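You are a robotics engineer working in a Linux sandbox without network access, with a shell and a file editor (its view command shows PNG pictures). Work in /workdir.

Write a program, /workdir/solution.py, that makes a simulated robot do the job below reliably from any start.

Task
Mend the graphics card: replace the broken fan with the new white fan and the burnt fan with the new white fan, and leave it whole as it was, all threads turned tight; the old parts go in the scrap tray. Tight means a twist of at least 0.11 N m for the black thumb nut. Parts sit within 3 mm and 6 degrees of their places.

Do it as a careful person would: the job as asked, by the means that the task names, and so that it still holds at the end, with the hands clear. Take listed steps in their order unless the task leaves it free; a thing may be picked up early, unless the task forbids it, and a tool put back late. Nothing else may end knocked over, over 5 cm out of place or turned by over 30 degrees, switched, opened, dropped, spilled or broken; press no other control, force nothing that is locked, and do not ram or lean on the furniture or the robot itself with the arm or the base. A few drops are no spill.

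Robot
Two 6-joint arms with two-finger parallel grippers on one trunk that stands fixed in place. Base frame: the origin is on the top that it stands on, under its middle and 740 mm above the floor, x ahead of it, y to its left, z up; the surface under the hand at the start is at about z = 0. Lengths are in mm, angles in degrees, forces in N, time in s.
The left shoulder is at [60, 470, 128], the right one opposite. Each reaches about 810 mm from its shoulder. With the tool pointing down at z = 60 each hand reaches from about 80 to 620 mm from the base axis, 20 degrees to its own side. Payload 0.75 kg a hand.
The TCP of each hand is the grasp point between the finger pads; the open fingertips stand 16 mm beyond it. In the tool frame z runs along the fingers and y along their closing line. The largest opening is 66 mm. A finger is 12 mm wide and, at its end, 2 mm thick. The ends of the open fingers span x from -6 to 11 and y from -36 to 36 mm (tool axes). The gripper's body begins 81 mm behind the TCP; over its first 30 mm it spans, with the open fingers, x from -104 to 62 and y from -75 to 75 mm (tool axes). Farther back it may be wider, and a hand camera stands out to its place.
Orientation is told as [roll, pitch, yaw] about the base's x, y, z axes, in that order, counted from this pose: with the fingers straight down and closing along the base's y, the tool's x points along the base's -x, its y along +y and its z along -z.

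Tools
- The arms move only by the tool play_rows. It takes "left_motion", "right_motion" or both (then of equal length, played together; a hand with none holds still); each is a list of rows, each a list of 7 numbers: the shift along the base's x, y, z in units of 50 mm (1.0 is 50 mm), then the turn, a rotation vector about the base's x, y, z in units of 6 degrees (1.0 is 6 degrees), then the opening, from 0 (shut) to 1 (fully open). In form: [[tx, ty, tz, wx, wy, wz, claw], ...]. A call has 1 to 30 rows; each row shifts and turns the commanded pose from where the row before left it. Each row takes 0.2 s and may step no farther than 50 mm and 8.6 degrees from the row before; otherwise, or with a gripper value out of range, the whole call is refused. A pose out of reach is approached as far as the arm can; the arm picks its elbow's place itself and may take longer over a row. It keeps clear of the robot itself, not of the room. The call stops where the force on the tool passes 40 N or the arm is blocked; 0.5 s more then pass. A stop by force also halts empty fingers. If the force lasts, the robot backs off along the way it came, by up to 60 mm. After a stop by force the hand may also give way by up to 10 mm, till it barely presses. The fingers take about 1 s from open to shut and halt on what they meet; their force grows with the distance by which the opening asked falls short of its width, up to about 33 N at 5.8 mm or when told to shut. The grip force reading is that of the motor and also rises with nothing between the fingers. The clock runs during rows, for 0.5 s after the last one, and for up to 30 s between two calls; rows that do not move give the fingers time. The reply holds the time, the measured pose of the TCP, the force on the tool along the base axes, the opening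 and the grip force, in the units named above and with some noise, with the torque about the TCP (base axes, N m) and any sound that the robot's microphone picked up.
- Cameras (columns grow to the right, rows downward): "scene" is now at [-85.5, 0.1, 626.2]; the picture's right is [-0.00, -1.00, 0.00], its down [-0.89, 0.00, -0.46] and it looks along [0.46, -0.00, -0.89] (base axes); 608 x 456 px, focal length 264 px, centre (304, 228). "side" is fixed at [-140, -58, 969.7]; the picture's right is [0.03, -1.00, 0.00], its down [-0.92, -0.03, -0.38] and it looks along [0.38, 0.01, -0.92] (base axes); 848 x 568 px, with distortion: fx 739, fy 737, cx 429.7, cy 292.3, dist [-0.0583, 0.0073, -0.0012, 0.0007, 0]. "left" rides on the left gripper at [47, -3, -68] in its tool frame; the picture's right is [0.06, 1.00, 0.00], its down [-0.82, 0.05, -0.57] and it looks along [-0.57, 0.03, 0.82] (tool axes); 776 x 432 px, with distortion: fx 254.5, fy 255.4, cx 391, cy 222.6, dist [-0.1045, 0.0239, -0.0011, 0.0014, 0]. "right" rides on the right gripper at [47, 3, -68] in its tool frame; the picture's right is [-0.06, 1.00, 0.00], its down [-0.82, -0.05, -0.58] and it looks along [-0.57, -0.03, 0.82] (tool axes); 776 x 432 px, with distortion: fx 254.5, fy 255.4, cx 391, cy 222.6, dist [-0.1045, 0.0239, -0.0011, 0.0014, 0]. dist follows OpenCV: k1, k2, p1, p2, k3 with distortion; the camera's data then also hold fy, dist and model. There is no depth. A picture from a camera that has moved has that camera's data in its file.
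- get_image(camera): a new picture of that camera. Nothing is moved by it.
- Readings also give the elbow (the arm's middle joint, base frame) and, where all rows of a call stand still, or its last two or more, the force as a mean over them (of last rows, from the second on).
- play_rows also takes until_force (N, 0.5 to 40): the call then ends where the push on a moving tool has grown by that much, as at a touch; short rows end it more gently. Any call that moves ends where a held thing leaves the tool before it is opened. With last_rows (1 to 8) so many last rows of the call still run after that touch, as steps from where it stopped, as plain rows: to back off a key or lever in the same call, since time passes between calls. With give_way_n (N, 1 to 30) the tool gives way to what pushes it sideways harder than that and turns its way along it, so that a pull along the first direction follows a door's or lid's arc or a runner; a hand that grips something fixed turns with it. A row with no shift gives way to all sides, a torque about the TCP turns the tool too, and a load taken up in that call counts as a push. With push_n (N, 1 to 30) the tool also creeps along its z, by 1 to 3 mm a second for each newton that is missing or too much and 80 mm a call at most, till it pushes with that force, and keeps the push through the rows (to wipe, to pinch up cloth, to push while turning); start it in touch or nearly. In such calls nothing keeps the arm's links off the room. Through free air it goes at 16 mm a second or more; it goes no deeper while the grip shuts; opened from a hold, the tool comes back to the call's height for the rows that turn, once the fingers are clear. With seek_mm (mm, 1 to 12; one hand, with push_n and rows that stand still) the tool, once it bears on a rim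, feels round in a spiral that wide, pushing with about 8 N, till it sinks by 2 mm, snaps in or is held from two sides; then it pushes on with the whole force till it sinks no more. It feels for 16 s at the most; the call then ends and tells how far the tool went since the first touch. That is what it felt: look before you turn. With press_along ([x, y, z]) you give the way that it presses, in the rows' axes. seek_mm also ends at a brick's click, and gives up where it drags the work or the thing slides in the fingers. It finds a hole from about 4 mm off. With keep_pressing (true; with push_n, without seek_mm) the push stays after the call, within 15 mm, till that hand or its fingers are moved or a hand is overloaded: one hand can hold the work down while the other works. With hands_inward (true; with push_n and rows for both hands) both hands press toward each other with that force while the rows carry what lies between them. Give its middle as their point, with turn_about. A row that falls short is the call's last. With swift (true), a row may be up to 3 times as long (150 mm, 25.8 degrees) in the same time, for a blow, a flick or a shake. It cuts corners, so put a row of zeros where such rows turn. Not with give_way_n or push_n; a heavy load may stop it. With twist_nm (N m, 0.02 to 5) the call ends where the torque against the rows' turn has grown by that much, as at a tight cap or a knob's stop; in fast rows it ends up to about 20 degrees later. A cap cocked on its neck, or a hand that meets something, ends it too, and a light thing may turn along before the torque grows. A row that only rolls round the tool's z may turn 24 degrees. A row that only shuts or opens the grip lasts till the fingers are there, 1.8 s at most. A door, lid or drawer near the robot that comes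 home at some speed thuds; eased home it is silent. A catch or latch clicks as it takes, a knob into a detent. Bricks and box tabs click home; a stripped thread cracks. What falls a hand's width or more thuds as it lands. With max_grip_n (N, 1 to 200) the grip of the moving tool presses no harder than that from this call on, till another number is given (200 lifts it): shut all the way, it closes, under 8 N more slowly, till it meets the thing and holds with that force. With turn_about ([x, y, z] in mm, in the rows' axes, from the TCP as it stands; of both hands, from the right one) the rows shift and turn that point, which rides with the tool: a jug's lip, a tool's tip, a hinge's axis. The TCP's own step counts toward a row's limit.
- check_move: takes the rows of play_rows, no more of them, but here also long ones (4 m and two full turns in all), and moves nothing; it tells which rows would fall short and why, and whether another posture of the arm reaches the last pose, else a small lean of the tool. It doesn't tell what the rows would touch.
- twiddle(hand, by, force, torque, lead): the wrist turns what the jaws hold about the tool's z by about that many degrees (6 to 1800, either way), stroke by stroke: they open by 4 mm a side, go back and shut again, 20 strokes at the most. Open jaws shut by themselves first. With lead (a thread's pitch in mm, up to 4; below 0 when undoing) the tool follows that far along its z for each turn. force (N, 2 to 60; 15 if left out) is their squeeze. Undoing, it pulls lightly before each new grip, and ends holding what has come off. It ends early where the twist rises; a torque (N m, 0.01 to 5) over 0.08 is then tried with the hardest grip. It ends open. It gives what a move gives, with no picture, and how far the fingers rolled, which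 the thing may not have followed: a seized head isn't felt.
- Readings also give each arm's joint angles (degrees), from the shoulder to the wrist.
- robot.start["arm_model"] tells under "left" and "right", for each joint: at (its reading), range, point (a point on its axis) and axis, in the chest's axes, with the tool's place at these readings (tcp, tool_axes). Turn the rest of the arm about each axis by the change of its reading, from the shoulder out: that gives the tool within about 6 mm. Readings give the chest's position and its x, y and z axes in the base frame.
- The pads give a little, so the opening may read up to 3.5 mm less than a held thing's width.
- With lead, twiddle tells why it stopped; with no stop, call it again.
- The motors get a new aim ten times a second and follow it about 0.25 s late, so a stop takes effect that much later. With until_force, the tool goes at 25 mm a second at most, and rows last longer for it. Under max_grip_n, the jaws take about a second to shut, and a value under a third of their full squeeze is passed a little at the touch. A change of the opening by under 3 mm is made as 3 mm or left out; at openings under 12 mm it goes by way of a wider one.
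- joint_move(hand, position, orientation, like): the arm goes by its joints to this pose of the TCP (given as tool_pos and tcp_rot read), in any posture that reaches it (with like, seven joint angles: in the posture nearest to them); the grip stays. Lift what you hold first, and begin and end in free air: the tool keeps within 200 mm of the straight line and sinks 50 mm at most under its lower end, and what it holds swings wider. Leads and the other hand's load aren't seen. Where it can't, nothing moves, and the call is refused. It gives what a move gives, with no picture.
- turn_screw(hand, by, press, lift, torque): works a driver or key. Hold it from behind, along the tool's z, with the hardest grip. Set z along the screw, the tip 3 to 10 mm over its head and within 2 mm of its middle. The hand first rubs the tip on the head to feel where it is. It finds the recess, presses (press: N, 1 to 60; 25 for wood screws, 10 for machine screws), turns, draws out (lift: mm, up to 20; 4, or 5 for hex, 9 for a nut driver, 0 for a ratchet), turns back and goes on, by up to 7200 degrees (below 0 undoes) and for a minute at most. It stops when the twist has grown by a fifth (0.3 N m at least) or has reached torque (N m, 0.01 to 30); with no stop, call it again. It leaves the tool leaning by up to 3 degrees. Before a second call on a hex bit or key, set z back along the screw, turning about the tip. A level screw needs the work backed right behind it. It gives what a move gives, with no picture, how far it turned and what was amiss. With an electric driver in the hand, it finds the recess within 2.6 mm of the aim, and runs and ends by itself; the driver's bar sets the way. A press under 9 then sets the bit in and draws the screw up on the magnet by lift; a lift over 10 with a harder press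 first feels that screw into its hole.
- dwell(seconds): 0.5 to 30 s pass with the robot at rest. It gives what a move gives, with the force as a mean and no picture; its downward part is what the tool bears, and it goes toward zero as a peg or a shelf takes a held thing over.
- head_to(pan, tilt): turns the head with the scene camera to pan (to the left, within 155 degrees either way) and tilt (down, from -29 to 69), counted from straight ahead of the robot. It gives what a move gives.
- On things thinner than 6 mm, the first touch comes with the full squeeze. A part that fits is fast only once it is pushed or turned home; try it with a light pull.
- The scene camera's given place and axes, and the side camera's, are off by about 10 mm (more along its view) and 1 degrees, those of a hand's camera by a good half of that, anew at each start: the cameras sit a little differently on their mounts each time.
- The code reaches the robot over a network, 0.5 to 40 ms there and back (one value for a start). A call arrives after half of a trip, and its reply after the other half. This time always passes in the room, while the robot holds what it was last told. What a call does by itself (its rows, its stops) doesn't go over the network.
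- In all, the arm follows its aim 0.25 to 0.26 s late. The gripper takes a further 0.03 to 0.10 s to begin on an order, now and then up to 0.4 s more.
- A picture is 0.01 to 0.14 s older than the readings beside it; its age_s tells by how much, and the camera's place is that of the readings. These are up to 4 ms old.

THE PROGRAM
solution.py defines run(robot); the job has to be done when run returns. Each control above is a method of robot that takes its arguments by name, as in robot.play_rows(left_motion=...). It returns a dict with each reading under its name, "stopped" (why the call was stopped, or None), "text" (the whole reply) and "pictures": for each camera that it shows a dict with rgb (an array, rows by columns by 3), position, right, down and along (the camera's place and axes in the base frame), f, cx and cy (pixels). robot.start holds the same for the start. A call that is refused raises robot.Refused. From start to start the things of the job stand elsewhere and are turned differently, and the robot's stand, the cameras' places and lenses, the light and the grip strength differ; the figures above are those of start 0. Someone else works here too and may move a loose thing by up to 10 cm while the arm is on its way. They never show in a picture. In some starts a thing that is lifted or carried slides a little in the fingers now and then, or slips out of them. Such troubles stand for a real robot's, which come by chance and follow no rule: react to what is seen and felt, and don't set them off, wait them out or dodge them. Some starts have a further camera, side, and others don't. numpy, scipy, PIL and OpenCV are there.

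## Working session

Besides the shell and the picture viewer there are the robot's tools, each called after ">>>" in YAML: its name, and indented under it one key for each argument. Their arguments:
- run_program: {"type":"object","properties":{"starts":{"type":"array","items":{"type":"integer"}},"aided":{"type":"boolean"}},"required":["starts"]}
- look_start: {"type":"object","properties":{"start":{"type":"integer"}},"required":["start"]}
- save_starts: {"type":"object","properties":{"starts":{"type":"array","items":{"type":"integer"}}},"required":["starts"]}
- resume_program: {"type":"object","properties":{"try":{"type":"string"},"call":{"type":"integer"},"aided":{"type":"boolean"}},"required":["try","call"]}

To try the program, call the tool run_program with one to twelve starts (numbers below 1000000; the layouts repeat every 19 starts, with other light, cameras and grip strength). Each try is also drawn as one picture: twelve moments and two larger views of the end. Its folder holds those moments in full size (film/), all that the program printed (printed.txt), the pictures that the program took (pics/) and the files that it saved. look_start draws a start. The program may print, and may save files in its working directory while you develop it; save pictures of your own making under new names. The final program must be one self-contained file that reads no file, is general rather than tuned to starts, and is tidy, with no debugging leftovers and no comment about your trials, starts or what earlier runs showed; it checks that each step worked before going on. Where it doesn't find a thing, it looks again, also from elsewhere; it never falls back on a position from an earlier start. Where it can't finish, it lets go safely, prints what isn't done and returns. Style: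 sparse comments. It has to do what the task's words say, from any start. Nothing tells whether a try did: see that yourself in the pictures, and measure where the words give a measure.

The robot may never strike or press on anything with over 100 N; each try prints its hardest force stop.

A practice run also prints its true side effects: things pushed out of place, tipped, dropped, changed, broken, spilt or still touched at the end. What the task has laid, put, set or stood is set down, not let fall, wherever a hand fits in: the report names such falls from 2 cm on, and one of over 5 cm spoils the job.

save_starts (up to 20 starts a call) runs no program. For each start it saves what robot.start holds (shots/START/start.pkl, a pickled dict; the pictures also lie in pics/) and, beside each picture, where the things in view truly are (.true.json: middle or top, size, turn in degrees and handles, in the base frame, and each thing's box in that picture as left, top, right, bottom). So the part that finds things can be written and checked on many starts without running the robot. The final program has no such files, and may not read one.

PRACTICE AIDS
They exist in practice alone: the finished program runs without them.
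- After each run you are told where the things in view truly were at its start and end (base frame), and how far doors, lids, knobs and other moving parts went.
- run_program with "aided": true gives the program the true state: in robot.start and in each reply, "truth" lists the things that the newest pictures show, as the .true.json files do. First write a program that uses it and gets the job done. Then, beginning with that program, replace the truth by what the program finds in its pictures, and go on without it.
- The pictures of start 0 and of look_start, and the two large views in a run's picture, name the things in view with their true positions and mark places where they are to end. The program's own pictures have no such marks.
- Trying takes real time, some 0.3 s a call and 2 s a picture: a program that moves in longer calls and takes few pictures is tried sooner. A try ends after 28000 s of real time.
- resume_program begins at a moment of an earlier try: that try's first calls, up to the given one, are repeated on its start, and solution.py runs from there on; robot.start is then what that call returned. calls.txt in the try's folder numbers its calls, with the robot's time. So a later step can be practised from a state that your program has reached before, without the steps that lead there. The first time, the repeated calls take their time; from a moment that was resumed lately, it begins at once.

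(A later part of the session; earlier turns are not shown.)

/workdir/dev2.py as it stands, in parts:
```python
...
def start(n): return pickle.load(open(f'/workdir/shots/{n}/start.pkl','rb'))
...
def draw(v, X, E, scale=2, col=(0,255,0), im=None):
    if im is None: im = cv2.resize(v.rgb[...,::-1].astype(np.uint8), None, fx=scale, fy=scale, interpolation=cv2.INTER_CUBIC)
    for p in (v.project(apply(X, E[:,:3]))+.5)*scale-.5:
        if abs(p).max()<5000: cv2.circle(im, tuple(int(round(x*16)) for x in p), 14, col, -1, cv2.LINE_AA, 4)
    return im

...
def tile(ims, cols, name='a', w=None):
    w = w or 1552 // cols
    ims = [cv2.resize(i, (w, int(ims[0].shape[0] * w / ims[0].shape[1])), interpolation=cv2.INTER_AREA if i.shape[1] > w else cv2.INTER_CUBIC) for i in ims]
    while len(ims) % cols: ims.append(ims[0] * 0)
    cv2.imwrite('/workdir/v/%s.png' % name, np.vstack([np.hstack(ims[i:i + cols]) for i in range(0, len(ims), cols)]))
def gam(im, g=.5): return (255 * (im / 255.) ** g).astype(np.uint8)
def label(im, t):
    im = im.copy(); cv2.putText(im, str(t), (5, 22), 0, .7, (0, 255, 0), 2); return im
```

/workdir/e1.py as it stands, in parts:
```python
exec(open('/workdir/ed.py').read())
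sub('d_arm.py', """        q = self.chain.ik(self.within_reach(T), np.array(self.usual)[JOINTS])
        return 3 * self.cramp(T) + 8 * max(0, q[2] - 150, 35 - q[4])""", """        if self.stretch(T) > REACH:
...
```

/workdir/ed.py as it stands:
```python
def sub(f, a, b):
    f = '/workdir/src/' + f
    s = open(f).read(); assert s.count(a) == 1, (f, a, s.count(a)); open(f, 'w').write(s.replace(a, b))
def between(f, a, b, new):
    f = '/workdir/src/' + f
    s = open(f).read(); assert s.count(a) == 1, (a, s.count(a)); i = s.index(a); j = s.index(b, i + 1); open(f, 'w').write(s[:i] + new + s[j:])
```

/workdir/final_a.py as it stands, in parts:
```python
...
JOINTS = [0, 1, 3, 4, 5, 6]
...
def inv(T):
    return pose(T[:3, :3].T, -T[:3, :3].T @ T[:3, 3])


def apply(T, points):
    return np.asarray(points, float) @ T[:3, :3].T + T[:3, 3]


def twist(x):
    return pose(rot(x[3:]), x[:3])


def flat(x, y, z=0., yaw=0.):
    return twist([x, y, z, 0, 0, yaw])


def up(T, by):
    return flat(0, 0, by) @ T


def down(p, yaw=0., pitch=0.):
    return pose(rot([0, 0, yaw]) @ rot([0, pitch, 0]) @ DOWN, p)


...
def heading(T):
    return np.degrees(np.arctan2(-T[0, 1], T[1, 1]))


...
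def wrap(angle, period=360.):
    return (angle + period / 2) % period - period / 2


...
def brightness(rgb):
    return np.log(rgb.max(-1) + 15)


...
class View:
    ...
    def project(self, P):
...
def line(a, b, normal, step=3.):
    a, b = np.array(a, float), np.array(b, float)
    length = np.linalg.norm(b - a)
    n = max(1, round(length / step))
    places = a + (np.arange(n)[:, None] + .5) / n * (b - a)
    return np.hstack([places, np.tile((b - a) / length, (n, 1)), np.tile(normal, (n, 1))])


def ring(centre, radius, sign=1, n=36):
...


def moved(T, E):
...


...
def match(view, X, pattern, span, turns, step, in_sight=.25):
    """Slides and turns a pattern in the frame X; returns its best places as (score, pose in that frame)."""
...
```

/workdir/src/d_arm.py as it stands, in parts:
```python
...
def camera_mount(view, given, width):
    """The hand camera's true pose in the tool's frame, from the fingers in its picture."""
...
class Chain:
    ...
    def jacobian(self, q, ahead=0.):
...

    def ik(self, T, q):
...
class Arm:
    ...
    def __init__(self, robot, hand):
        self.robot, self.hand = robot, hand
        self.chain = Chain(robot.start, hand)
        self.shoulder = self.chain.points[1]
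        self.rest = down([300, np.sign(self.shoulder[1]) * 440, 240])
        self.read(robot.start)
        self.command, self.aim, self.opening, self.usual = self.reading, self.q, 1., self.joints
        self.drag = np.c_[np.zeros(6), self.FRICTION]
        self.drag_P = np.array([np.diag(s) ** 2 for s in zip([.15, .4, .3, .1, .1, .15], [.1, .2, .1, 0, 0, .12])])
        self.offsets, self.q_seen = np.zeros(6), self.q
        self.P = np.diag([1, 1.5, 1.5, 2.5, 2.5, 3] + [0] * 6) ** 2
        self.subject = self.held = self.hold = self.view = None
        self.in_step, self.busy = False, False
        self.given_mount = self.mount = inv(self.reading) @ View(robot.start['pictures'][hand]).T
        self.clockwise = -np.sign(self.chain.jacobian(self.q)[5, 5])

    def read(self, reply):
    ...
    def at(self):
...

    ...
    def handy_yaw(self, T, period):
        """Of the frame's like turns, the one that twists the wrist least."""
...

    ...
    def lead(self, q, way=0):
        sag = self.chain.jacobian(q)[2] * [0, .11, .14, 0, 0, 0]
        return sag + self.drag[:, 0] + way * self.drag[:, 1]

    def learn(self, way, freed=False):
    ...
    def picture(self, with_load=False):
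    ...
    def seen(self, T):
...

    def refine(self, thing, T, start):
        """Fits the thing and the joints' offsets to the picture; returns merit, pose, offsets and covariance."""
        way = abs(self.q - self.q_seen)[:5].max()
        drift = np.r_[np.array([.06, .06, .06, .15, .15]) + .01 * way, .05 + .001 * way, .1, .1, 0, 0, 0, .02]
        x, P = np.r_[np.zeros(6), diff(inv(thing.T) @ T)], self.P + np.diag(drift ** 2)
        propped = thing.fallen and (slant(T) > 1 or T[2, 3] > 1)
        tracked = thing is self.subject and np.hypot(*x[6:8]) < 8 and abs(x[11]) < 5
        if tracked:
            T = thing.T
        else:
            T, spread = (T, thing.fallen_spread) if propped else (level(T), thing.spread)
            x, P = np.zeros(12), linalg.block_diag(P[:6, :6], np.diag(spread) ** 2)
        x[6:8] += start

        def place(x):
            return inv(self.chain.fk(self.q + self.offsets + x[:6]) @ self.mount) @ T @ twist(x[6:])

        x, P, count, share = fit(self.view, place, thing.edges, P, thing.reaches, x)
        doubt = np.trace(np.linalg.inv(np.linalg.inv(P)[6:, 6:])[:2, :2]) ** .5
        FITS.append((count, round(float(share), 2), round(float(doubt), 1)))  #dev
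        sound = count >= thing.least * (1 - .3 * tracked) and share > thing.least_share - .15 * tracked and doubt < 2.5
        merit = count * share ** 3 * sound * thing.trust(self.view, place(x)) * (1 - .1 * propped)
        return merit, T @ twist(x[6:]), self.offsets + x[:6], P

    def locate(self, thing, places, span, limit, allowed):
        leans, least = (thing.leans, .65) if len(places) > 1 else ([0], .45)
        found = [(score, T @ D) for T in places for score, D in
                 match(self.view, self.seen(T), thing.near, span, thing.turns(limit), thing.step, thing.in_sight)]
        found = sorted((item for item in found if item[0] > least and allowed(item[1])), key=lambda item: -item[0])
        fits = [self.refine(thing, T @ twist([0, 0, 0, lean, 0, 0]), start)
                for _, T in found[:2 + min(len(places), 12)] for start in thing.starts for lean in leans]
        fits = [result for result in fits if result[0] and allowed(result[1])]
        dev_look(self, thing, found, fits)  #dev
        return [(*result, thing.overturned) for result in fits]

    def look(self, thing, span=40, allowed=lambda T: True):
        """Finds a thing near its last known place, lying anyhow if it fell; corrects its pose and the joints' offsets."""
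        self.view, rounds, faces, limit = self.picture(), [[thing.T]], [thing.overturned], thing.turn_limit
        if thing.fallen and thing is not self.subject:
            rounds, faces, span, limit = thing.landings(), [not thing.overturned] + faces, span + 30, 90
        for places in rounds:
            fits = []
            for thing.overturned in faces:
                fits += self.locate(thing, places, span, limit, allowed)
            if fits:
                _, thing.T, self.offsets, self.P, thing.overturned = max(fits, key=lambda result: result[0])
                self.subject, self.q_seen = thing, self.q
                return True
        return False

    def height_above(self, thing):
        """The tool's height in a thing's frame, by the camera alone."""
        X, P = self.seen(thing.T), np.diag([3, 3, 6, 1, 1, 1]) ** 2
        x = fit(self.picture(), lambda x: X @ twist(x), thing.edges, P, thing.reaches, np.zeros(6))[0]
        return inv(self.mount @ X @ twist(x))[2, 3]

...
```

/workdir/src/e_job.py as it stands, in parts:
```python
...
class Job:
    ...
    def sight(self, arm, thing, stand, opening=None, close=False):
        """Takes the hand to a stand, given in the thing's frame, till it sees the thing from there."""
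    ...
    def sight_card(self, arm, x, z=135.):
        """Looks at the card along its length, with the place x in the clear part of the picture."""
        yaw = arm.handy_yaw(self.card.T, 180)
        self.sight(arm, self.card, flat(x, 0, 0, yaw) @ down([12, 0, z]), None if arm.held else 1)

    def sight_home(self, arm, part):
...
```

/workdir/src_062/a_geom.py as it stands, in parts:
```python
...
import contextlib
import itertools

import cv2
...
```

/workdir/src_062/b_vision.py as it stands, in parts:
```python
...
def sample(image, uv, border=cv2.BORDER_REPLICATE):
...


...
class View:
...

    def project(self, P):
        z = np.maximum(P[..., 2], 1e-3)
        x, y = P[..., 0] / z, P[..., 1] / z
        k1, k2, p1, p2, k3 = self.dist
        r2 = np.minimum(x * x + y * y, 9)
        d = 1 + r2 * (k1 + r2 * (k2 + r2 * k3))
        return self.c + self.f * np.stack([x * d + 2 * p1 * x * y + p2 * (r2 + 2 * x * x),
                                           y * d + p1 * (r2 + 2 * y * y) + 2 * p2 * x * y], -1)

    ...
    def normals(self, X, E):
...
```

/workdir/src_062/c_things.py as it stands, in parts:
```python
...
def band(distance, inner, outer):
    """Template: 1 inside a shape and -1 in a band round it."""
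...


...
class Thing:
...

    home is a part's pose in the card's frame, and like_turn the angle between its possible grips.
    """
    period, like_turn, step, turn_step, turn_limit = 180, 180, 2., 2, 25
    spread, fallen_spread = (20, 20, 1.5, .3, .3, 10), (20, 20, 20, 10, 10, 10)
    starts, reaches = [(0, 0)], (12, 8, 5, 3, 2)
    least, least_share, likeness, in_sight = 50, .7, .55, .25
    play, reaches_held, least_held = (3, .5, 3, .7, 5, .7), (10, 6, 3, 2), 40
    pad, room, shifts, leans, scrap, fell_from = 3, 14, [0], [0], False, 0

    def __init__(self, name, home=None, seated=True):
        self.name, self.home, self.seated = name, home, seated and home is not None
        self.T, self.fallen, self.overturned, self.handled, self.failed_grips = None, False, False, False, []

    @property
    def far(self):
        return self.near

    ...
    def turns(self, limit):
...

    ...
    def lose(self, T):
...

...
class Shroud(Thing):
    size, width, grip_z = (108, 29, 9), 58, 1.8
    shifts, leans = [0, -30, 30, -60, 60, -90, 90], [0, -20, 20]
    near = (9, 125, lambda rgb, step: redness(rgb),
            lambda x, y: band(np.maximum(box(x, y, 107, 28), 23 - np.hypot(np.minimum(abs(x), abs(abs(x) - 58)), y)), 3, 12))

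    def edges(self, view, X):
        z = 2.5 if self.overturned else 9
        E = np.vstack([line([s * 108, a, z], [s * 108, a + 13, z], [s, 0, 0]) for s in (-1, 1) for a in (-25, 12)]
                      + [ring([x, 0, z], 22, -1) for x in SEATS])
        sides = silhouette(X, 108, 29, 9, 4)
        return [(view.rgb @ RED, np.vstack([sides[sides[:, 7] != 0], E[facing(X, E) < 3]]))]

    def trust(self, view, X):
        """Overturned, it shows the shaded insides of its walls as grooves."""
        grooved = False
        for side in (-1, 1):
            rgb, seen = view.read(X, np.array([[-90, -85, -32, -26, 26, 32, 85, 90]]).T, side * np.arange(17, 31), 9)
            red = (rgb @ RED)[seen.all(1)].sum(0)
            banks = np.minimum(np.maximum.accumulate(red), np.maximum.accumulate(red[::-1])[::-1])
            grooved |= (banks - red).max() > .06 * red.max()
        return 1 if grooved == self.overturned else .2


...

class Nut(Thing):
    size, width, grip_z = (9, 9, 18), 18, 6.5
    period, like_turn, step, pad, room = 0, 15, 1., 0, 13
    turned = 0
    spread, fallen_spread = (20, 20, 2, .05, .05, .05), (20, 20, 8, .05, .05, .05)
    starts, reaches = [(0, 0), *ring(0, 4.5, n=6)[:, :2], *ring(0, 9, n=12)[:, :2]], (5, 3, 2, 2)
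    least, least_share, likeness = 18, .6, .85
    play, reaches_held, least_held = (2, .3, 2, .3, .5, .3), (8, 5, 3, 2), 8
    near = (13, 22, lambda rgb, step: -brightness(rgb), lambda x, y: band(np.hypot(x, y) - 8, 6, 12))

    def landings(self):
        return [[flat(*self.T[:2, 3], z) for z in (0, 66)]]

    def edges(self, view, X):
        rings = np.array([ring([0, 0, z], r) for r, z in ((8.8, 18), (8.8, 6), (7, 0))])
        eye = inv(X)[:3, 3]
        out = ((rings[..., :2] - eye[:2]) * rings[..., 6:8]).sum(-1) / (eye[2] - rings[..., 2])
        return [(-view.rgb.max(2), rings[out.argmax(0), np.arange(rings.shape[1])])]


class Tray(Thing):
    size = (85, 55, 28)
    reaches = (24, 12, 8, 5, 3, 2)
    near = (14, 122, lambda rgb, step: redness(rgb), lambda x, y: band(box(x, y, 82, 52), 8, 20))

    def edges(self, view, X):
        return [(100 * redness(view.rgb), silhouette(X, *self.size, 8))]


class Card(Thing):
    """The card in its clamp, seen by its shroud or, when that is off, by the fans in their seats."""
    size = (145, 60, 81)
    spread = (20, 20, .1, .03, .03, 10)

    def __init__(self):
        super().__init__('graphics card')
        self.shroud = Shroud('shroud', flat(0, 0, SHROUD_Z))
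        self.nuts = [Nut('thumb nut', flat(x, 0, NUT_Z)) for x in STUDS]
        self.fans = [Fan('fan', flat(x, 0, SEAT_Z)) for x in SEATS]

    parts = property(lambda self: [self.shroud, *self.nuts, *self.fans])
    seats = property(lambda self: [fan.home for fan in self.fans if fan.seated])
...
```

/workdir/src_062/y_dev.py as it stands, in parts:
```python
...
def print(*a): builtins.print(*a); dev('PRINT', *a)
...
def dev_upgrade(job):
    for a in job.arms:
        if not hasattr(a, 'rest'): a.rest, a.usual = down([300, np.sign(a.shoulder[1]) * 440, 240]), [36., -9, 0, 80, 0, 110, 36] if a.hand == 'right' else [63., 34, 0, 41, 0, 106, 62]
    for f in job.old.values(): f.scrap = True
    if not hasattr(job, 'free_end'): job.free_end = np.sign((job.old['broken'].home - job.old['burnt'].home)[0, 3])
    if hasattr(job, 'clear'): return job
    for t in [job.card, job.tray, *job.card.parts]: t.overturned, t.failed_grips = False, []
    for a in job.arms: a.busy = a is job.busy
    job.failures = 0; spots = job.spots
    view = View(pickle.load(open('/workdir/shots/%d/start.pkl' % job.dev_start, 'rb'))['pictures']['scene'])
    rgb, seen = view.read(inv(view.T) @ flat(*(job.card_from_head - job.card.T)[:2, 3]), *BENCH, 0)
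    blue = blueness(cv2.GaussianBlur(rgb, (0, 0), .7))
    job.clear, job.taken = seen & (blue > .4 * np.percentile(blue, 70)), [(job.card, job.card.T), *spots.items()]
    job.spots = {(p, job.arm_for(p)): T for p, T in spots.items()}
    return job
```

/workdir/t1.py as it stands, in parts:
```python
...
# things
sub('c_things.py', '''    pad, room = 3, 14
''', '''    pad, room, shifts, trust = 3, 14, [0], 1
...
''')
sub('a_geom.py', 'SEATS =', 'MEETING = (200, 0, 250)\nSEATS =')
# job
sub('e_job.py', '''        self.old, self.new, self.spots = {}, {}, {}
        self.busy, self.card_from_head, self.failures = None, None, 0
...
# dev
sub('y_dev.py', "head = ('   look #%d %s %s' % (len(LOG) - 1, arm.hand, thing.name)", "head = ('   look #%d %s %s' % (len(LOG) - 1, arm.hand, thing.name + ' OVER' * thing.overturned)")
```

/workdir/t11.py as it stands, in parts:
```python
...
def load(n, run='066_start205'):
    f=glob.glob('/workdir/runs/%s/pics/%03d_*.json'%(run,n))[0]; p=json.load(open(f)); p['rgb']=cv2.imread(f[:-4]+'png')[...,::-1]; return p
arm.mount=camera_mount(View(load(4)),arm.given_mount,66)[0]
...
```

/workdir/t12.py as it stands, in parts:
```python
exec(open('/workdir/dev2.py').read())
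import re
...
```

```bash
cd /workdir; for d in $(ls -d runs/* | tail -2); do echo $d; grep "FR\|Error" $d/dev.txt | sed 's/  */ /g; s/\[ /[/g; s/ \]/]/g'; done
```

```text
runs/070_start203
FR left 250 [-4.4 -5.1] j 1 [-0.04 -0.14 -0.02 -0.01 0.07 -0.05] [-0.96 -0.88 -0.91 -1.04 -0.79 -0.82] j 2 [-0.17 0.04 -0.33 -0.07 0.07 -0.09] [-1.07 -1.02 -0.94 -1. -1.06 -0.95]
FR left 400 [-7. -5.2] j 1 [-0.46 -0.29 -0.19 -0.32 -0.09 -0.33] [-1.62 -1.54 -1.75 -1.58 -1.41 -1.56] j 2 [-0.03 -0.11 -0.34 -0.25 -0.44 -0.16] [-0.9 -1.2 -1.1 -0.95 -0.84 -1.15]
FR left 520 [-9.1 -5.3] j 1 [-0.64 -0.41 -0.41 -0.51 -0.57 -0.58] [-2.13 -2.25 -2.26 -2.15 -1.94 -2.41] j 2 [-0.28 -0.48 0.04 -0.44 -0.4 -0.34] [-0.51 -0.35 -0.91 -0.58 -1.07 -1.]
FR left 600 [-10.5 -6.2] j 1 [-0.41 -0.46 -0.54 -0.74 -0.48 -0.2] [-2.24 -2.08 -1.99 -2.29 -2.24 -2.17] j 2 [-0.79 -0.8 -0.23 -0.52 -1.02 -1.01] [-1.46 -0.7 -1.02 -0.67 -1.3 -1.4]
FR left 670 [-11.7 -7.3] j 1 [-0.14 -0.45 -0.41 -0.51 -0.53 -0.32] [-2.09 -2.09 -2.28 -2.41 -1.99 -2.1] j 2 [-1.29 -0.96 -0.54 -0.26 -0.66 0.17] [-0.52 -1.15 -1.48 -1.21 -0.65 -0.97]
FR right 250 [-4.4 -5.1] j 1 [0.09 -0. -0.06 0.02 0.08 0.1] [-1.01 -0.79 -0.74 -0.95 -0.78 -1.] j 2 [-0.09 -0.26 -0.08 -0.05 -0.2 -0.04] [-0.95 -1.01 -1.16 -1. -1.11 -1.13]
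FR right 400 [-7. -5.2] j 1 [-0.35 -0.13 -0.31 -0.36 -0.16 -0.33] [-1.56 -1.69 -1.64 -1.44 -1.5 -1.42] j 2 [-0.27 -0.2 -0.23 -0.24 -0.24 -0.18] [-1.3 -0.72 -1.02 -1.15 -1.27 -1.19]
FR right 520 [-9.1 -5.3] j 1 [-0.5 -0.69 -0.37 -0.59 -0.48 -0.5] [-1.99 -1.91 -2.33 -2.01 -2.12 -1.82] j 2 [-0.12 0.07 -0.32 -0.11 -0.16 -0.42] [-1.31 -0.7 -0.88 -1. -0.57 -1.24]
FR right 600 [-10.5 -6.2] j 1 [-0.62 -0.45 -0.53 -0.23 -0.65 -0.72] [-2.16 -1.95 -2.17 -2.45 -2.17 -2.16] j 2 [-0.44 -0.71 0.08 -0.53 -0.53 -1.14] [-1.06 -1.12 -0.37 -1.07 -1.18 -0.81]
FR right 670 [-11.7 -7.3] j 1 [-0.71 -0.34 -0.02 -0.65 -0.85 -0.6] [-2.45 -2.59 -2.35 -2.31 -2.37 -2.42] j 2 [-1.05 -0.7 -0.42 -0.42 -0.43 -0.37] [-0.82 -1.34 -1.1 -1.1 -1.13 -0.7]
runs/070_start206
FR left 250 [-4.4 -5.1] j 1 [0.16 0.21 -0.07 0.03 0.11 -0.07] [-0.84 -0.9 -1.06 -1.04 -0.65 -0.7] j 2 [-0. -0.14 -0.24 -0.17 -0.23 0.01] [-1.01 -1.03 -1.16 -0.96 -1.03 -0.83]
FR left 400 [-7.1 -5.2] j 1 [-0.3 -0.41 -0.26 -0.47 -0.14 -0.3] [-1.4 -1.69 -1.7 -1.6 -1.53 -1.51] j 2 [-0.14 -0.17 -0.41 -0.22 -0.28 -0.23] [-1.09 -0.96 -0.9 -0.84 -1.25 -0.92]
FR left 520 [-9.1 -5.3] j 1 [-0.43 -0.74 -0.6 -0.44 -0.43 -0.42] [-1.75 -2.1 -2.31 -1.96 -2.22 -2.22] j 2 [-0.04 -0.45 0.35 -0.32 0.38 0.61] [-0.61 -0.96 -0.59 -0.61 -1.1 -1.19]
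FR left 600 [-10.5 -6.2] j 1 [-0.96 -0.45 -0.28 -0.72 -0.39 -0.13] [-2.57 -2.7 -2.56 -2.75 -2.65 -2.15] j 2 [-0.11 -0.33 -1.18 -1.33 -0.02 0.1] [-1.61 -1.03 -0.83 -0.78 -0.87 -1.22]
FR left 670 [-11.7 -7.2] j 1 [-0.22 -0.44 -0.14 -0.21 -0.56 -0.87] [-1.9 -1.96 -2.2 -2.86 -2.2 -2.36] j 2 [0.09 -0.87 -0.19 -0.85 -0.4 -0.51] [-0.88 -0.22 -0.62 -0.81 -0.41 -0.97]
FR right 250 [-4.4 -5.1] j 1 [0.11 0.2 0.2 -0.21 0.08 -0.12] [-0.83 -0.74 -0.77 -0.78 -0.75 -0.41] j 2 [-0.21 0. 0. 0.15 -0.17 0.02] [-1.07 -1.25 -1.19 -0.89 -1.07 -1.23]
FR right 400 [-7. -5.2] j 1 [-0.16 -0.13 -0.24 -0.21 -0.35 -0.35] [-1.46 -1.32 -1.51 -1.5 -1.52 -1.35] j 2 [-0.2 -0.35 -0.01 -0.01 -0.32 -0.22] [-1.25 -1.29 -1.13 -0.83 -0.89 -1.24]
FR right 520 [-9.1 -5.3] j 1 [-0.56 -0.39 -0.22 -0.25 -0.39 -0.5] [-1.71 -1.64 -2.04 -2.05 -1.82 -1.98] j 2 [-0.43 -0.93 -1.04 -0.76 -0.75 -0.65] [-1.49 -0.91 -0.81 -1.43 -1.42 -1.39]
FR right 600 [-10.5 -6.2] j 1 [-0.49 -0.25 -0.64 -0.38 -0.13 -0.09] [-2.14 -2.22 -2.27 -2.3 -2. -1.82] j 2 [-1.14 -0.67 -0.89 -0.2 0.24 -0.48] [-1.48 -1.41 -0.75 -1.51 0.04 -0.15]
FR right 670 [-11.7 -7.2] j 1 [-0.51 -0.43 -0.82 -0.8 -0.38 -0.11] [-2.35 -2.34 -2.59 -2.18 -2.2 -2.07] j 2 [-0.16 -0.68 -0.84 -0.23 -0.71 -0.8] [-0.78 -1.72 -1.47 -1.01 -0.77 -1.28]
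```

```bash
cd /workdir; python3 - <<'E'
exec(open('ed.py').read())
# friction
sub('d_arm.py', """        sag = self.chain.jacobian(q)[2] * [0, .11, .14, 0, 0, 0]
        return sag + self.drag[:, 0] + way * self.drag[:, 1]
""", """        lever = self.chain.jacobian(q)[2]
        sag, loaded = lever * [0, .11, .14, 0, 0, 0], (lever + 7.8) * [0, -.068, 0, 0, 0, 0]
        return sag + self.drag[:, 0] + way * (self.drag[:, 1] + loaded)
""")
# card
sub('d_arm.py', "        self.offsets, self.q_seen = np.zeros(6), self.q\n", "        self.offsets, self.card_offsets, self.q_seen = np.zeros(6), np.zeros(6), self.q\n")
sub('e_job.py', """        yaw = arm.handy_yaw(self.card.T, 180)
        self.sight(arm, self.card, flat(x, 0, 0, yaw) @ down([12, 0, z]), None if arm.held else 1)
""", """        yaw, arm.offsets = arm.handy_yaw(self.card.T, 180), arm.card_offsets
        self.sight(arm, self.card, flat(x, 0, 0, yaw) @ down([12, 0, z]), None if arm.held else 1)
        arm.card_offsets = arm.offsets
""")
sub('d_arm.py', """            x, P = np.zeros(12), linalg.block_diag(P[:6, :6], np.diag(spread) ** 2)
        x[6:8] += start
""", """            x, P = np.zeros(12), linalg.block_diag(P[:6, :6], np.diag(spread) ** 2)
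            if not thing.fallen:
                x[8] = (T - thing.T)[2, 3]
                T = up(T, -x[8])
        x[6:8] += start
""")
between('d_arm.py', "    def locate(self, thing", "    def height_above", '''    def locate(self, thing, places, span, limit, allowed):
        attitudes, least = (thing.attitudes, .6) if len(places) > 1 else ([np.eye(4)], .45)
        found = [(score, T @ D) for T in places for score, D in
                 match(self.view, self.seen(T), thing.near, span, thing.turns(limit), thing.step, thing.in_sight)]
        found = sorted((item for item in found if item[0] > least and allowed(item[1])), key=lambda item: -item[0])
        fits = [self.refine(thing, T @ attitude, start)
                for _, T in found[:2 + min(len(places), 12)] for start in thing.starts for attitude in attitudes]
        fits = [result for result in fits if result[0] and allowed(result[1])]
        dev_look(self, thing, found, fits)  #dev
        return [(*result, thing.overturned) for result in fits]

    def look(self, thing, span=40, allowed=lambda T: True):
        """Finds a thing near its last known place, lying anyhow if it fell; corrects its pose and the joints' offsets."""
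        self.view, faces, limit = self.picture(), [thing.overturned], thing.turn_limit
        rounds = [[thing.T], [up(thing.T, z) for z in thing.heights]]
        if thing.fallen and thing is not self.subject:
            rounds, span, limit = thing.landings(), span + 30, 90
            faces = [face for face in thing.faces if face != thing.overturned] + faces
        for places in filter(None, rounds):
            fits = []
            for thing.overturned in faces:
                fits += self.locate(thing, places, span, limit, allowed)
            if fits:
                _, thing.T, self.offsets, self.P, thing.overturned = max(fits, key=lambda result: result[0])
                self.subject, self.q_seen = thing, self.q
                return True
        return False

''')
sub('d_arm.py', "(thing.attitudes, .6)", "(thing.attitudes, .65)")
sub('c_things.py', "    pad, room, shifts, leans, scrap, fell_from = 3, 14, [0], [0], False, 0\n",
 "    faces, attitudes, heights = (False, True), [np.eye(4)], []\n    pad, room, shifts, scrap, fell_from = 3, 14, [0], False, 0\n")
sub('c_things.py', "    shifts, leans = [0, -30, 30, -60, 60, -90, 90], [0, -20, 20]\n",
 "    shifts, attitudes = [0, -30, 30, -60, 60, -90, 90], [twist([0, 0, 0, lean, 0, 0]) for lean in (0, -20, 20)]\n")
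sub('c_things.py', "    spread = (20, 20, .1, .03, .03, 10)\n", "    spread, heights = (20, 20, .1, .03, .03, 10), (-9, -6, -3, 3, 6, 9)\n")
between('c_things.py', "class Nut(Thing):", "class Tray(Thing):", '''class Nut(Thing):
    """A knurled head on a narrower neck. Half overturned, it lies on its side with the head toward x."""
    size, width, faces = (9, 9, 18), 18, (0, .5, 1)
    period, step, room, turned = 0, 1., 13, 0
    reaches, least, least_share, likeness = (5, 3, 2, 2), 18, .6, .85
    play, reaches_held, least_held = (2, .3, 2, .3, .5, .3), (8, 5, 3, 2), 8
    near = (13, 22, lambda rgb, step: -brightness(rgb), lambda x, y: band(np.hypot(x, y) - 8, 6, 12))
    lying = property(lambda self: self.overturned == .5)
    like_turn = property(lambda self: 90 if self.lying else 15)
    pad = property(lambda self: 3 if self.overturned else 0)
    grip_z = property(lambda self: 3.5 if self.overturned else 6.5)
    spread = property(lambda self: (20, 20, 2, .05, .05, 20 if self.lying else .05))
    fallen_spread = property(lambda self: (20, 20, 8, *self.spread[3:]))
    attitudes = property(lambda self: [flat(0, 0, 0, yaw) for yaw in range(0, 360, 30 if self.lying else 360)])

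    @property
    def starts(self):
        return [(0, 0), *ring(0, 4.5, n=6)[:, :2], *ring(0, 9, n=12)[:, :2]][:1 if self.lying else None]

    def landings(self):
        return [[flat(*self.T[:2, 3], z) for z in (0, 66)]]

    def edges(self, view, X):
        """Those points of its rims and flanks past which the camera has a free view."""
        body = twist([0, 0, 9, 0, 180 * self.overturned, 0]) @ flat(0, 0, -9)
        eye, E = inv(X @ body)[:3, 3], []
        for radius, low, high in ((7, 0, 6), (8.8, 6, 18)):
            E += [ring([0, 0, z], radius) + np.eye(9)[8] * sign for z, sign in ((low, -1), (high, 1))]
            aside = np.arccos(radius / max(radius, np.hypot(*eye[:2])))
            E += [moved(flat(0, 0, 0, np.degrees(np.arctan2(eye[1], eye[0]) + angle)),
                        line([radius, 0, low], [radius, 0, high], [1, 0, 0], 1.5)) for angle in (-aside, aside)]
        E = np.vstack(E)
        beside = E[:, :3] + .12 * E[:, 6:]
        rays = (beside - eye) / np.linalg.norm(beside - eye, axis=1)[:, None]
        x, y, z = (beside + np.arange(-26, 26, .25)[:, None, None] * rays).T
        hidden = ((np.hypot(x, y) < np.where(z < 6, 7, 8.8)) & (abs(z - 9) < 9)).any(1)
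        return [(-view.rgb.max(2), moved(body, E[~hidden]))]


''')
sub('y_dev.py', "        if not hasattr(a, 'rest')", "        if not hasattr(a, 'card_offsets'): a.card_offsets = a.offsets\n        if not hasattr(a, 'rest')")
E
cat > t13.py <<'E'
import sys
exec(open('/workdir/dev2.py').read())
def dev(*a): pass
FITS=[]
class R: pass
r=R(); r.start=start(209); job=Job(r); arm=job.arms[1]
def load(n, run='066_start209'):
    f=glob.glob('/workdir/runs/%s/pics/%03d_*.json'%(run,n))[0]; p=json.load(open(f)); p['rgb']=cv2.imread(f[:-4]+'png')[...,::-1]; return p
arm.mount=camera_mount(View(load(9)),arm.given_mount,66)[0]
def dev_look(arm, thing, found, fits):
    info = sorted(FITS, key=lambda f: -f[0] * f[1]**3)[:3]; FITS.clear()
    print('   ', thing.overturned, [round(float(s), 2) for s, T in found[:3]], info, [(round(f[0],1),round(heading(f[1])),round(f[1][2,3])) for f in sorted(fits,key=lambda f:-f[0])[:3]])
def dev_picture(*a): pass
nut=job.card.nuts[1]; ims=[]
for n in (232,236,239,244,246,600,611,637):
    p=load(n); v=View(p); T=v.T@inv(arm.given_mount); q=arm.chain.ik(T,np.array(arm.usual)[JOINTS]); q[5]=wrap(q[5])
    arm.q=arm.q_seen=q; arm.offsets=np.zeros(6); arm.P=np.diag([.5]*6+[0]*6)**2; arm.subject=None; arm.snap=lambda: View(p); arm.width=31 if n>610 else 66
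    nut.lose(arm.at()); t=time.time(); print(n, arm.look(nut), nut.overturned, nut.T[:3,3], round(time.time()-t,1))
    X=arm.seen(nut.T); u,w=v.project(apply(X,[0,0,9])).round().astype(int)
    im=draw(v,X,nut.edges(v,X)[0][1],scale=6); ims.append(label(gam(im[6*(w-32):6*(w+32),6*(u-32):6*(u+32)]),'%d %s'%(n,nut.overturned)))
tile(ims,4)
E
python3 t13.py
```

```text
    0.5 [1.0, 0.93] [(58, 0.79, 0.3), (58, 0.7, 0.3), (50, 0.68, 0.3)] [(np.float64(5.8), -89, -1), (np.float64(4.0), -1, 0), (np.float64(3.2), 91, -1)]
    1 [1.0, 0.93] [(35, 0.62, 0.2), (34, 0.61, 0.3), (32, 0.57, 0.3)] [(np.float64(1.5), 0, 70), (np.float64(1.5), 0, 0)]
    False [1.0, 0.93] [(34, 0.61, 0.3), (33, 0.59, 0.3), (33, 0.59, 0.4)] [(np.float64(7.6), 0, -1)]
232 True False [  34.37 -157.28   -0.53] 5.7
    0.5 [1.05, 0.95] [(58, 0.82, 0.3), (58, 0.82, 0.4), (63, 0.79, 0.4)] [(np.float64(6.3), -89, 0), (np.float64(6.3), -88, 0), (np.float64(6.2), -3, 0)]
    1 [1.05, 0.95] [(48, 0.8, 0.4), (46, 0.77, 0.4), (45, 0.74, 0.5)] [(np.float64(4.9), 0, 0), (np.float64(4.1), 0, 0), (np.float64(3.6), 0, 0)]
    False [1.05, 0.95] [(42, 0.75, 0.4), (41, 0.73, 0.4), (40, 0.71, 0.5)] [(np.float64(17.7), 0, -1), (np.float64(16.1), 0, -1), (np.float64(14.6), 0, -1)]
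236 True False [  35.64 -155.57   -0.78] 5.9
    0.5 [0.95, 0.94, 0.68] [(65, 0.81, 0.3), (65, 0.78, 0.3), (40, 0.59, 1.8)] [(np.float64(7.0), -88, 1), (np.float64(6.2), -87, 1)]
    1 [0.95, 0.94, 0.68] [(35, 0.62, 0.4), (34, 0.61, 0.3), (37, 0.54, 1.8)] [(np.float64(1.7), 0, -1), (np.float64(1.4), 0, 59)]
    False [0.95, 0.94, 0.68] [(34, 0.61, 0.5), (33, 0.59, 0.3), (32, 0.57, 0.4)] [(np.float64(7.6), 0, 1)]
239 True False [  33.89 -163.91    1.49] 8.8
    0.5 [1.03, 0.94] [(64, 0.9, 0.3), (57, 0.79, 0.3), (47, 0.66, 0.4)] [(np.float64(9.4), -88, 0), (np.float64(5.7), -86, 0), (np.float64(2.7), 91, -1)]
    1 [1.03, 0.94] [(45, 0.73, 0.5), (45, 0.73, 0.5), (35, 0.62, 0.4)] [(np.float64(3.4), 0, -1), (np.float64(3.4), 0, -1), (np.float64(1.7), 0, -1)]
    False [1.03, 0.94] [(41, 0.73, 0.4), (38, 0.68, 0.4), (37, 0.66, 0.5)] [(np.float64(16.1), 0, -2), (np.float64(11.9), 0, -1), (np.float64(10.7), 0, -2)]
244 True False [  34.92 -151.96   -1.57] 6.1
    0.5 [0.94, 0.94, 0.67] [(70, 0.85, 0.3), (62, 0.7, 0.4), (54, 0.61, 0.4)] [(np.float64(8.7), -89, 1), (np.float64(4.2), -87, 1), (np.float64(2.4), 93, 1)]
    1 [0.94, 0.94, 0.67] [(37, 0.66, 0.4), (36, 0.64, 0.4), (35, 0.62, 0.5)] [(np.float64(2.1), 0, -1), (np.float64(1.9), 0, -1), (np.float64(1.7), 0, 0)]
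    False [0.94, 0.94, 0.67] [(36, 0.64, 0.4), (35, 0.64, 0.4), (34, 0.62, 0.4)] [(np.float64(9.6), 0, -1), (np.float64(9.0), 0, 0), (np.float64(8.0), 0, 0)]
246 True False [  33.18 -144.06   -1.17] 9.2
    0.5 [1.12, 0.92] [(68, 0.96, 0.4), (51, 0.71, 0.5), (47, 0.65, 0.5)] [(np.float64(11.9), -87, 0), (np.float64(3.6), -84, 0), (np.float64(2.6), 77, -1)]
    1 [1.12, 0.92] [(41, 0.66, 0.4), (37, 0.62, 0.6), (35, 0.58, 0.3)] [(np.float64(2.1), 0, 51), (np.float64(1.7), 0, 0)]
    False [1.12, 0.92] [(34, 0.59, 0.6), (32, 0.58, 0.5), (32, 0.58, 0.5)] []
600 True 0.5 [  25.61 -136.39    0.04] 6.1
    0 [1.16] [(36, 0.61, 0.4), (36, 0.59, 0.4), (33, 0.58, 0.4)] [(np.float64(8.2), 0, 2)]
    1 [1.16] [(35, 0.59, 0.5), (35, 0.56, 0.7), (34, 0.55, 0.6)] []
    0.5 [1.16] [(60, 0.86, 0.3), (45, 0.63, 0.5), (43, 0.6, 0.4)] [(np.float64(7.6), -88, 0), (np.float64(2.3), 79, 0)]
611 True 0 [  27.25 -144.82    1.73] 3.0
    0.5 [1.13] [(47, 0.65, 0.5), (40, 0.56, 0.5), (37, 0.52, 0.5)] [(np.float64(2.6), 85, -1)]
    1 [1.13] [(27, 0.45, 0.6), (27, 0.45, 0.6), (27, 0.44, 0.7)] []
    0 [1.13] [(30, 0.48, 0.5), (29, 0.48, 0.6), (28, 0.47, 0.5)] []
637 True 0.5 [  26.72 -133.51   -0.79] 3.0
```

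View /workdir/v/a.png

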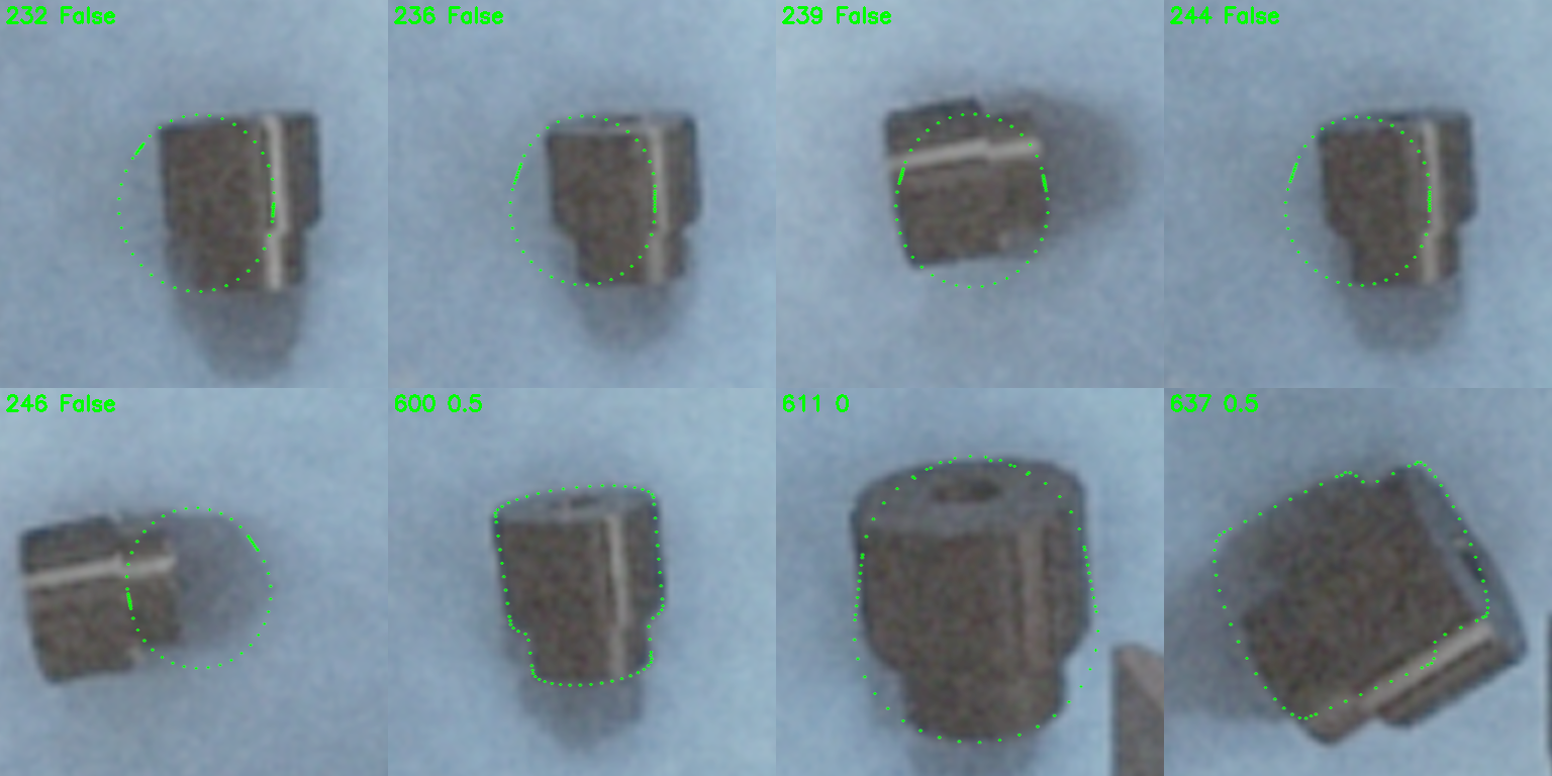

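```bash
cd /workdir; python3 - <<'E'
exec(open('ed.py').read())
sub('c_things.py', "        return [(-view.rgb.max(2), moved(body, E[~hidden]))]\n", """        return [(view.darkness, moved(body, E[~hidden]))]

    def trust(self, view, X):
        \"\"\"How dark it is just inside its outline, against just outside.\"\"\"
        uv, across, _ = view.normals(X, self.edges(view, X)[0][1])
        contrast = sample(view.darkness, (uv - 1.2 * across)[None]) - sample(view.darkness, (uv + 1.2 * across)[None])
        return max(.01, np.clip(contrast, -30, 30).mean()) ** 2 / len(uv)
""")
sub('b_vision.py', """    def project(self, P):""", """    @functools.cached_property
    def darkness(self):
        \"\"\"Without thin highlights.\"\"\"
        return -60 * cv2.morphologyEx(brightness(self.rgb), cv2.MORPH_OPEN, np.ones((4, 4), np.uint8)[:3, :3])

    def project(self, P):""")
sub('b_vision.py', "np.ones((4, 4), np.uint8)[:3, :3]", "np.ones((5, 5), np.uint8)")
sub('a_geom.py', "import itertools\n", "import functools\nimport itertools\n")
sub('c_things.py', "[:1 if self.lying else None]", "[:7 if self.lying else None]")
sub('c_things.py', "np.arange(-26, 26, .25)", "np.arange(-20, 20, .4)")
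E
python3 t13.py | sed 's/np.float64//g'
```

```text
    0.5 [1.0, 0.93] [(59, 0.83, 0.3), (59, 0.83, 0.3), (57, 0.8, 0.3)] [((309.0), -88, -2), ((306.7), -89, -2), ((257.8), -89, -2)]
    1 [1.0, 0.93] [(31, 0.55, 0.4), (28, 0.52, 0.4), (28, 0.51, 0.4)] []
    False [1.0, 0.93] [(31, 0.56, 0.5), (30, 0.55, 0.4), (30, 0.54, 0.4)] []
232 True 0.5 [  29.31 -155.05   -1.9 ] 2.6
    0 [1.05, 0.95] [(35, 0.64, 0.4), (34, 0.62, 0.4), (34, 0.62, 0.4)] [((93.1), 0, 1), ((82.2), 0, 1), ((82.0), 0, 1)]
    1 [1.05, 0.95] [(39, 0.6, 0.6), (39, 0.6, 0.6), (35, 0.57, 0.9)] []
    0.5 [1.05, 0.95] [(63, 0.89, 0.4), (63, 0.89, 0.4), (63, 0.89, 0.4)] [((496.0), -88, -1), ((494.0), -88, -1), ((493.7), -88, -1)]
236 True 0.5 [  30.6  -155.67   -1.06] 2.6
    0 [0.95, 0.94, 0.68] [(36, 0.64, 0.4), (38, 0.58, 1.8), (38, 0.58, 1.8)] [((35.3), 0, 1)]
    1 [0.95, 0.94, 0.68] [(41, 0.6, 1.7), (41, 0.6, 1.7), (41, 0.6, 1.7)] [((18.7), 0, 61), ((18.6), 0, 61), ((18.6), 0, 61)]
    0.5 [0.95, 0.94, 0.68] [(72, 0.91, 0.3), (72, 0.91, 0.3), (71, 0.9, 0.3)] [((354.4), -88, 0), ((354.3), -88, 0), ((335.4), -88, 0)]
239 True 0.5 [  32.92 -157.98    0.23] 3.9
    0 [1.03, 0.94] [(36, 0.64, 0.6), (34, 0.61, 0.6), (29, 0.52, 0.4)] [((39.3), 0, -2), ((31.3), 0, -2)]
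    1 [1.03, 0.94] [(43, 0.69, 0.5), (36, 0.64, 0.5), (30, 0.54, 0.4)] [((85.8), 0, 33), ((55.7), 0, -1)]
    0.5 [1.03, 0.94] [(66, 0.93, 0.4), (65, 0.92, 0.4), (65, 0.92, 0.4)] [((621.9), -87, -1), ((586.3), -87, -1), ((585.9), -87, -1)]
244 True 0.5 [  30.46 -155.15   -1.21] 2.6
    0 [0.94, 0.94, 0.67] [(40, 0.71, 0.4), (32, 0.58, 0.4), (29, 0.52, 0.3)] [((89.1), 0, 0)]
    1 [0.94, 0.94, 0.67] [(32, 0.58, 0.4), (29, 0.52, 0.4), (28, 0.5, 0.4)] []
    0.5 [0.94, 0.94, 0.67] [(73, 0.92, 0.3), (75, 0.91, 0.3), (75, 0.91, 0.3)] [((366.7), -89, 0), ((348.2), -88, 0), ((345.2), -89, 0)]
246 True 0.5 [  32.8  -158.02   -0.07] 3.8
    0 [1.12, 0.92] [(36, 0.64, 0.6), (32, 0.57, 0.5), (31, 0.56, 0.5)] [((85.2), 0, 0)]
    1 [1.12, 0.92] [(39, 0.61, 0.5), (39, 0.61, 0.5), (39, 0.61, 0.5)] [((69.9), 0, 2), ((69.9), 0, 2), ((69.8), 0, 2)]
    0.5 [1.12, 0.92] [(68, 0.96, 0.4), (67, 0.94, 0.4), (67, 0.94, 0.4)] [((700.3), -87, -1), ((662.2), -87, -1), ((662.2), -87, -1)]
600 True 0.5 [  25.58 -133.77   -0.68] 2.5
    0 [1.16] [(33, 0.58, 0.4), (33, 0.58, 0.4), (33, 0.57, 0.4)] []
    1 [1.16] [(36, 0.61, 0.5), (36, 0.61, 0.5), (34, 0.58, 0.5)] [((76.1), 0, 2), ((76.0), 0, 2)]
    0.5 [1.16] [(63, 0.9, 0.3), (60, 0.86, 0.3), (60, 0.86, 0.3)] [((567.8), -87, 0), ((449.1), -88, 0), ((445.1), -88, 0)]
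611 True 0.5 [  26.77 -137.93    0.  ] 1.3
    0 [1.13] [(38, 0.62, 0.5), (37, 0.62, 0.4), (37, 0.61, 0.4)] [((54.3), 0, 1), ((52.1), 0, 1), ((49.2), 0, 0)]
    1 [1.13] [(41, 0.67, 0.5), (37, 0.6, 0.5), (24, 0.39, 0.6)] [((64.6), 0, 2)]
    0.5 [1.13] [(55, 0.77, 0.4), (55, 0.77, 0.4), (45, 0.64, 0.5)] [((177.4), -88, 0), ((177.1), -88, 0), ((62.8), -15, -1)]
637 True 0.5 [  24.43 -137.07   -0.21] 1.3
```

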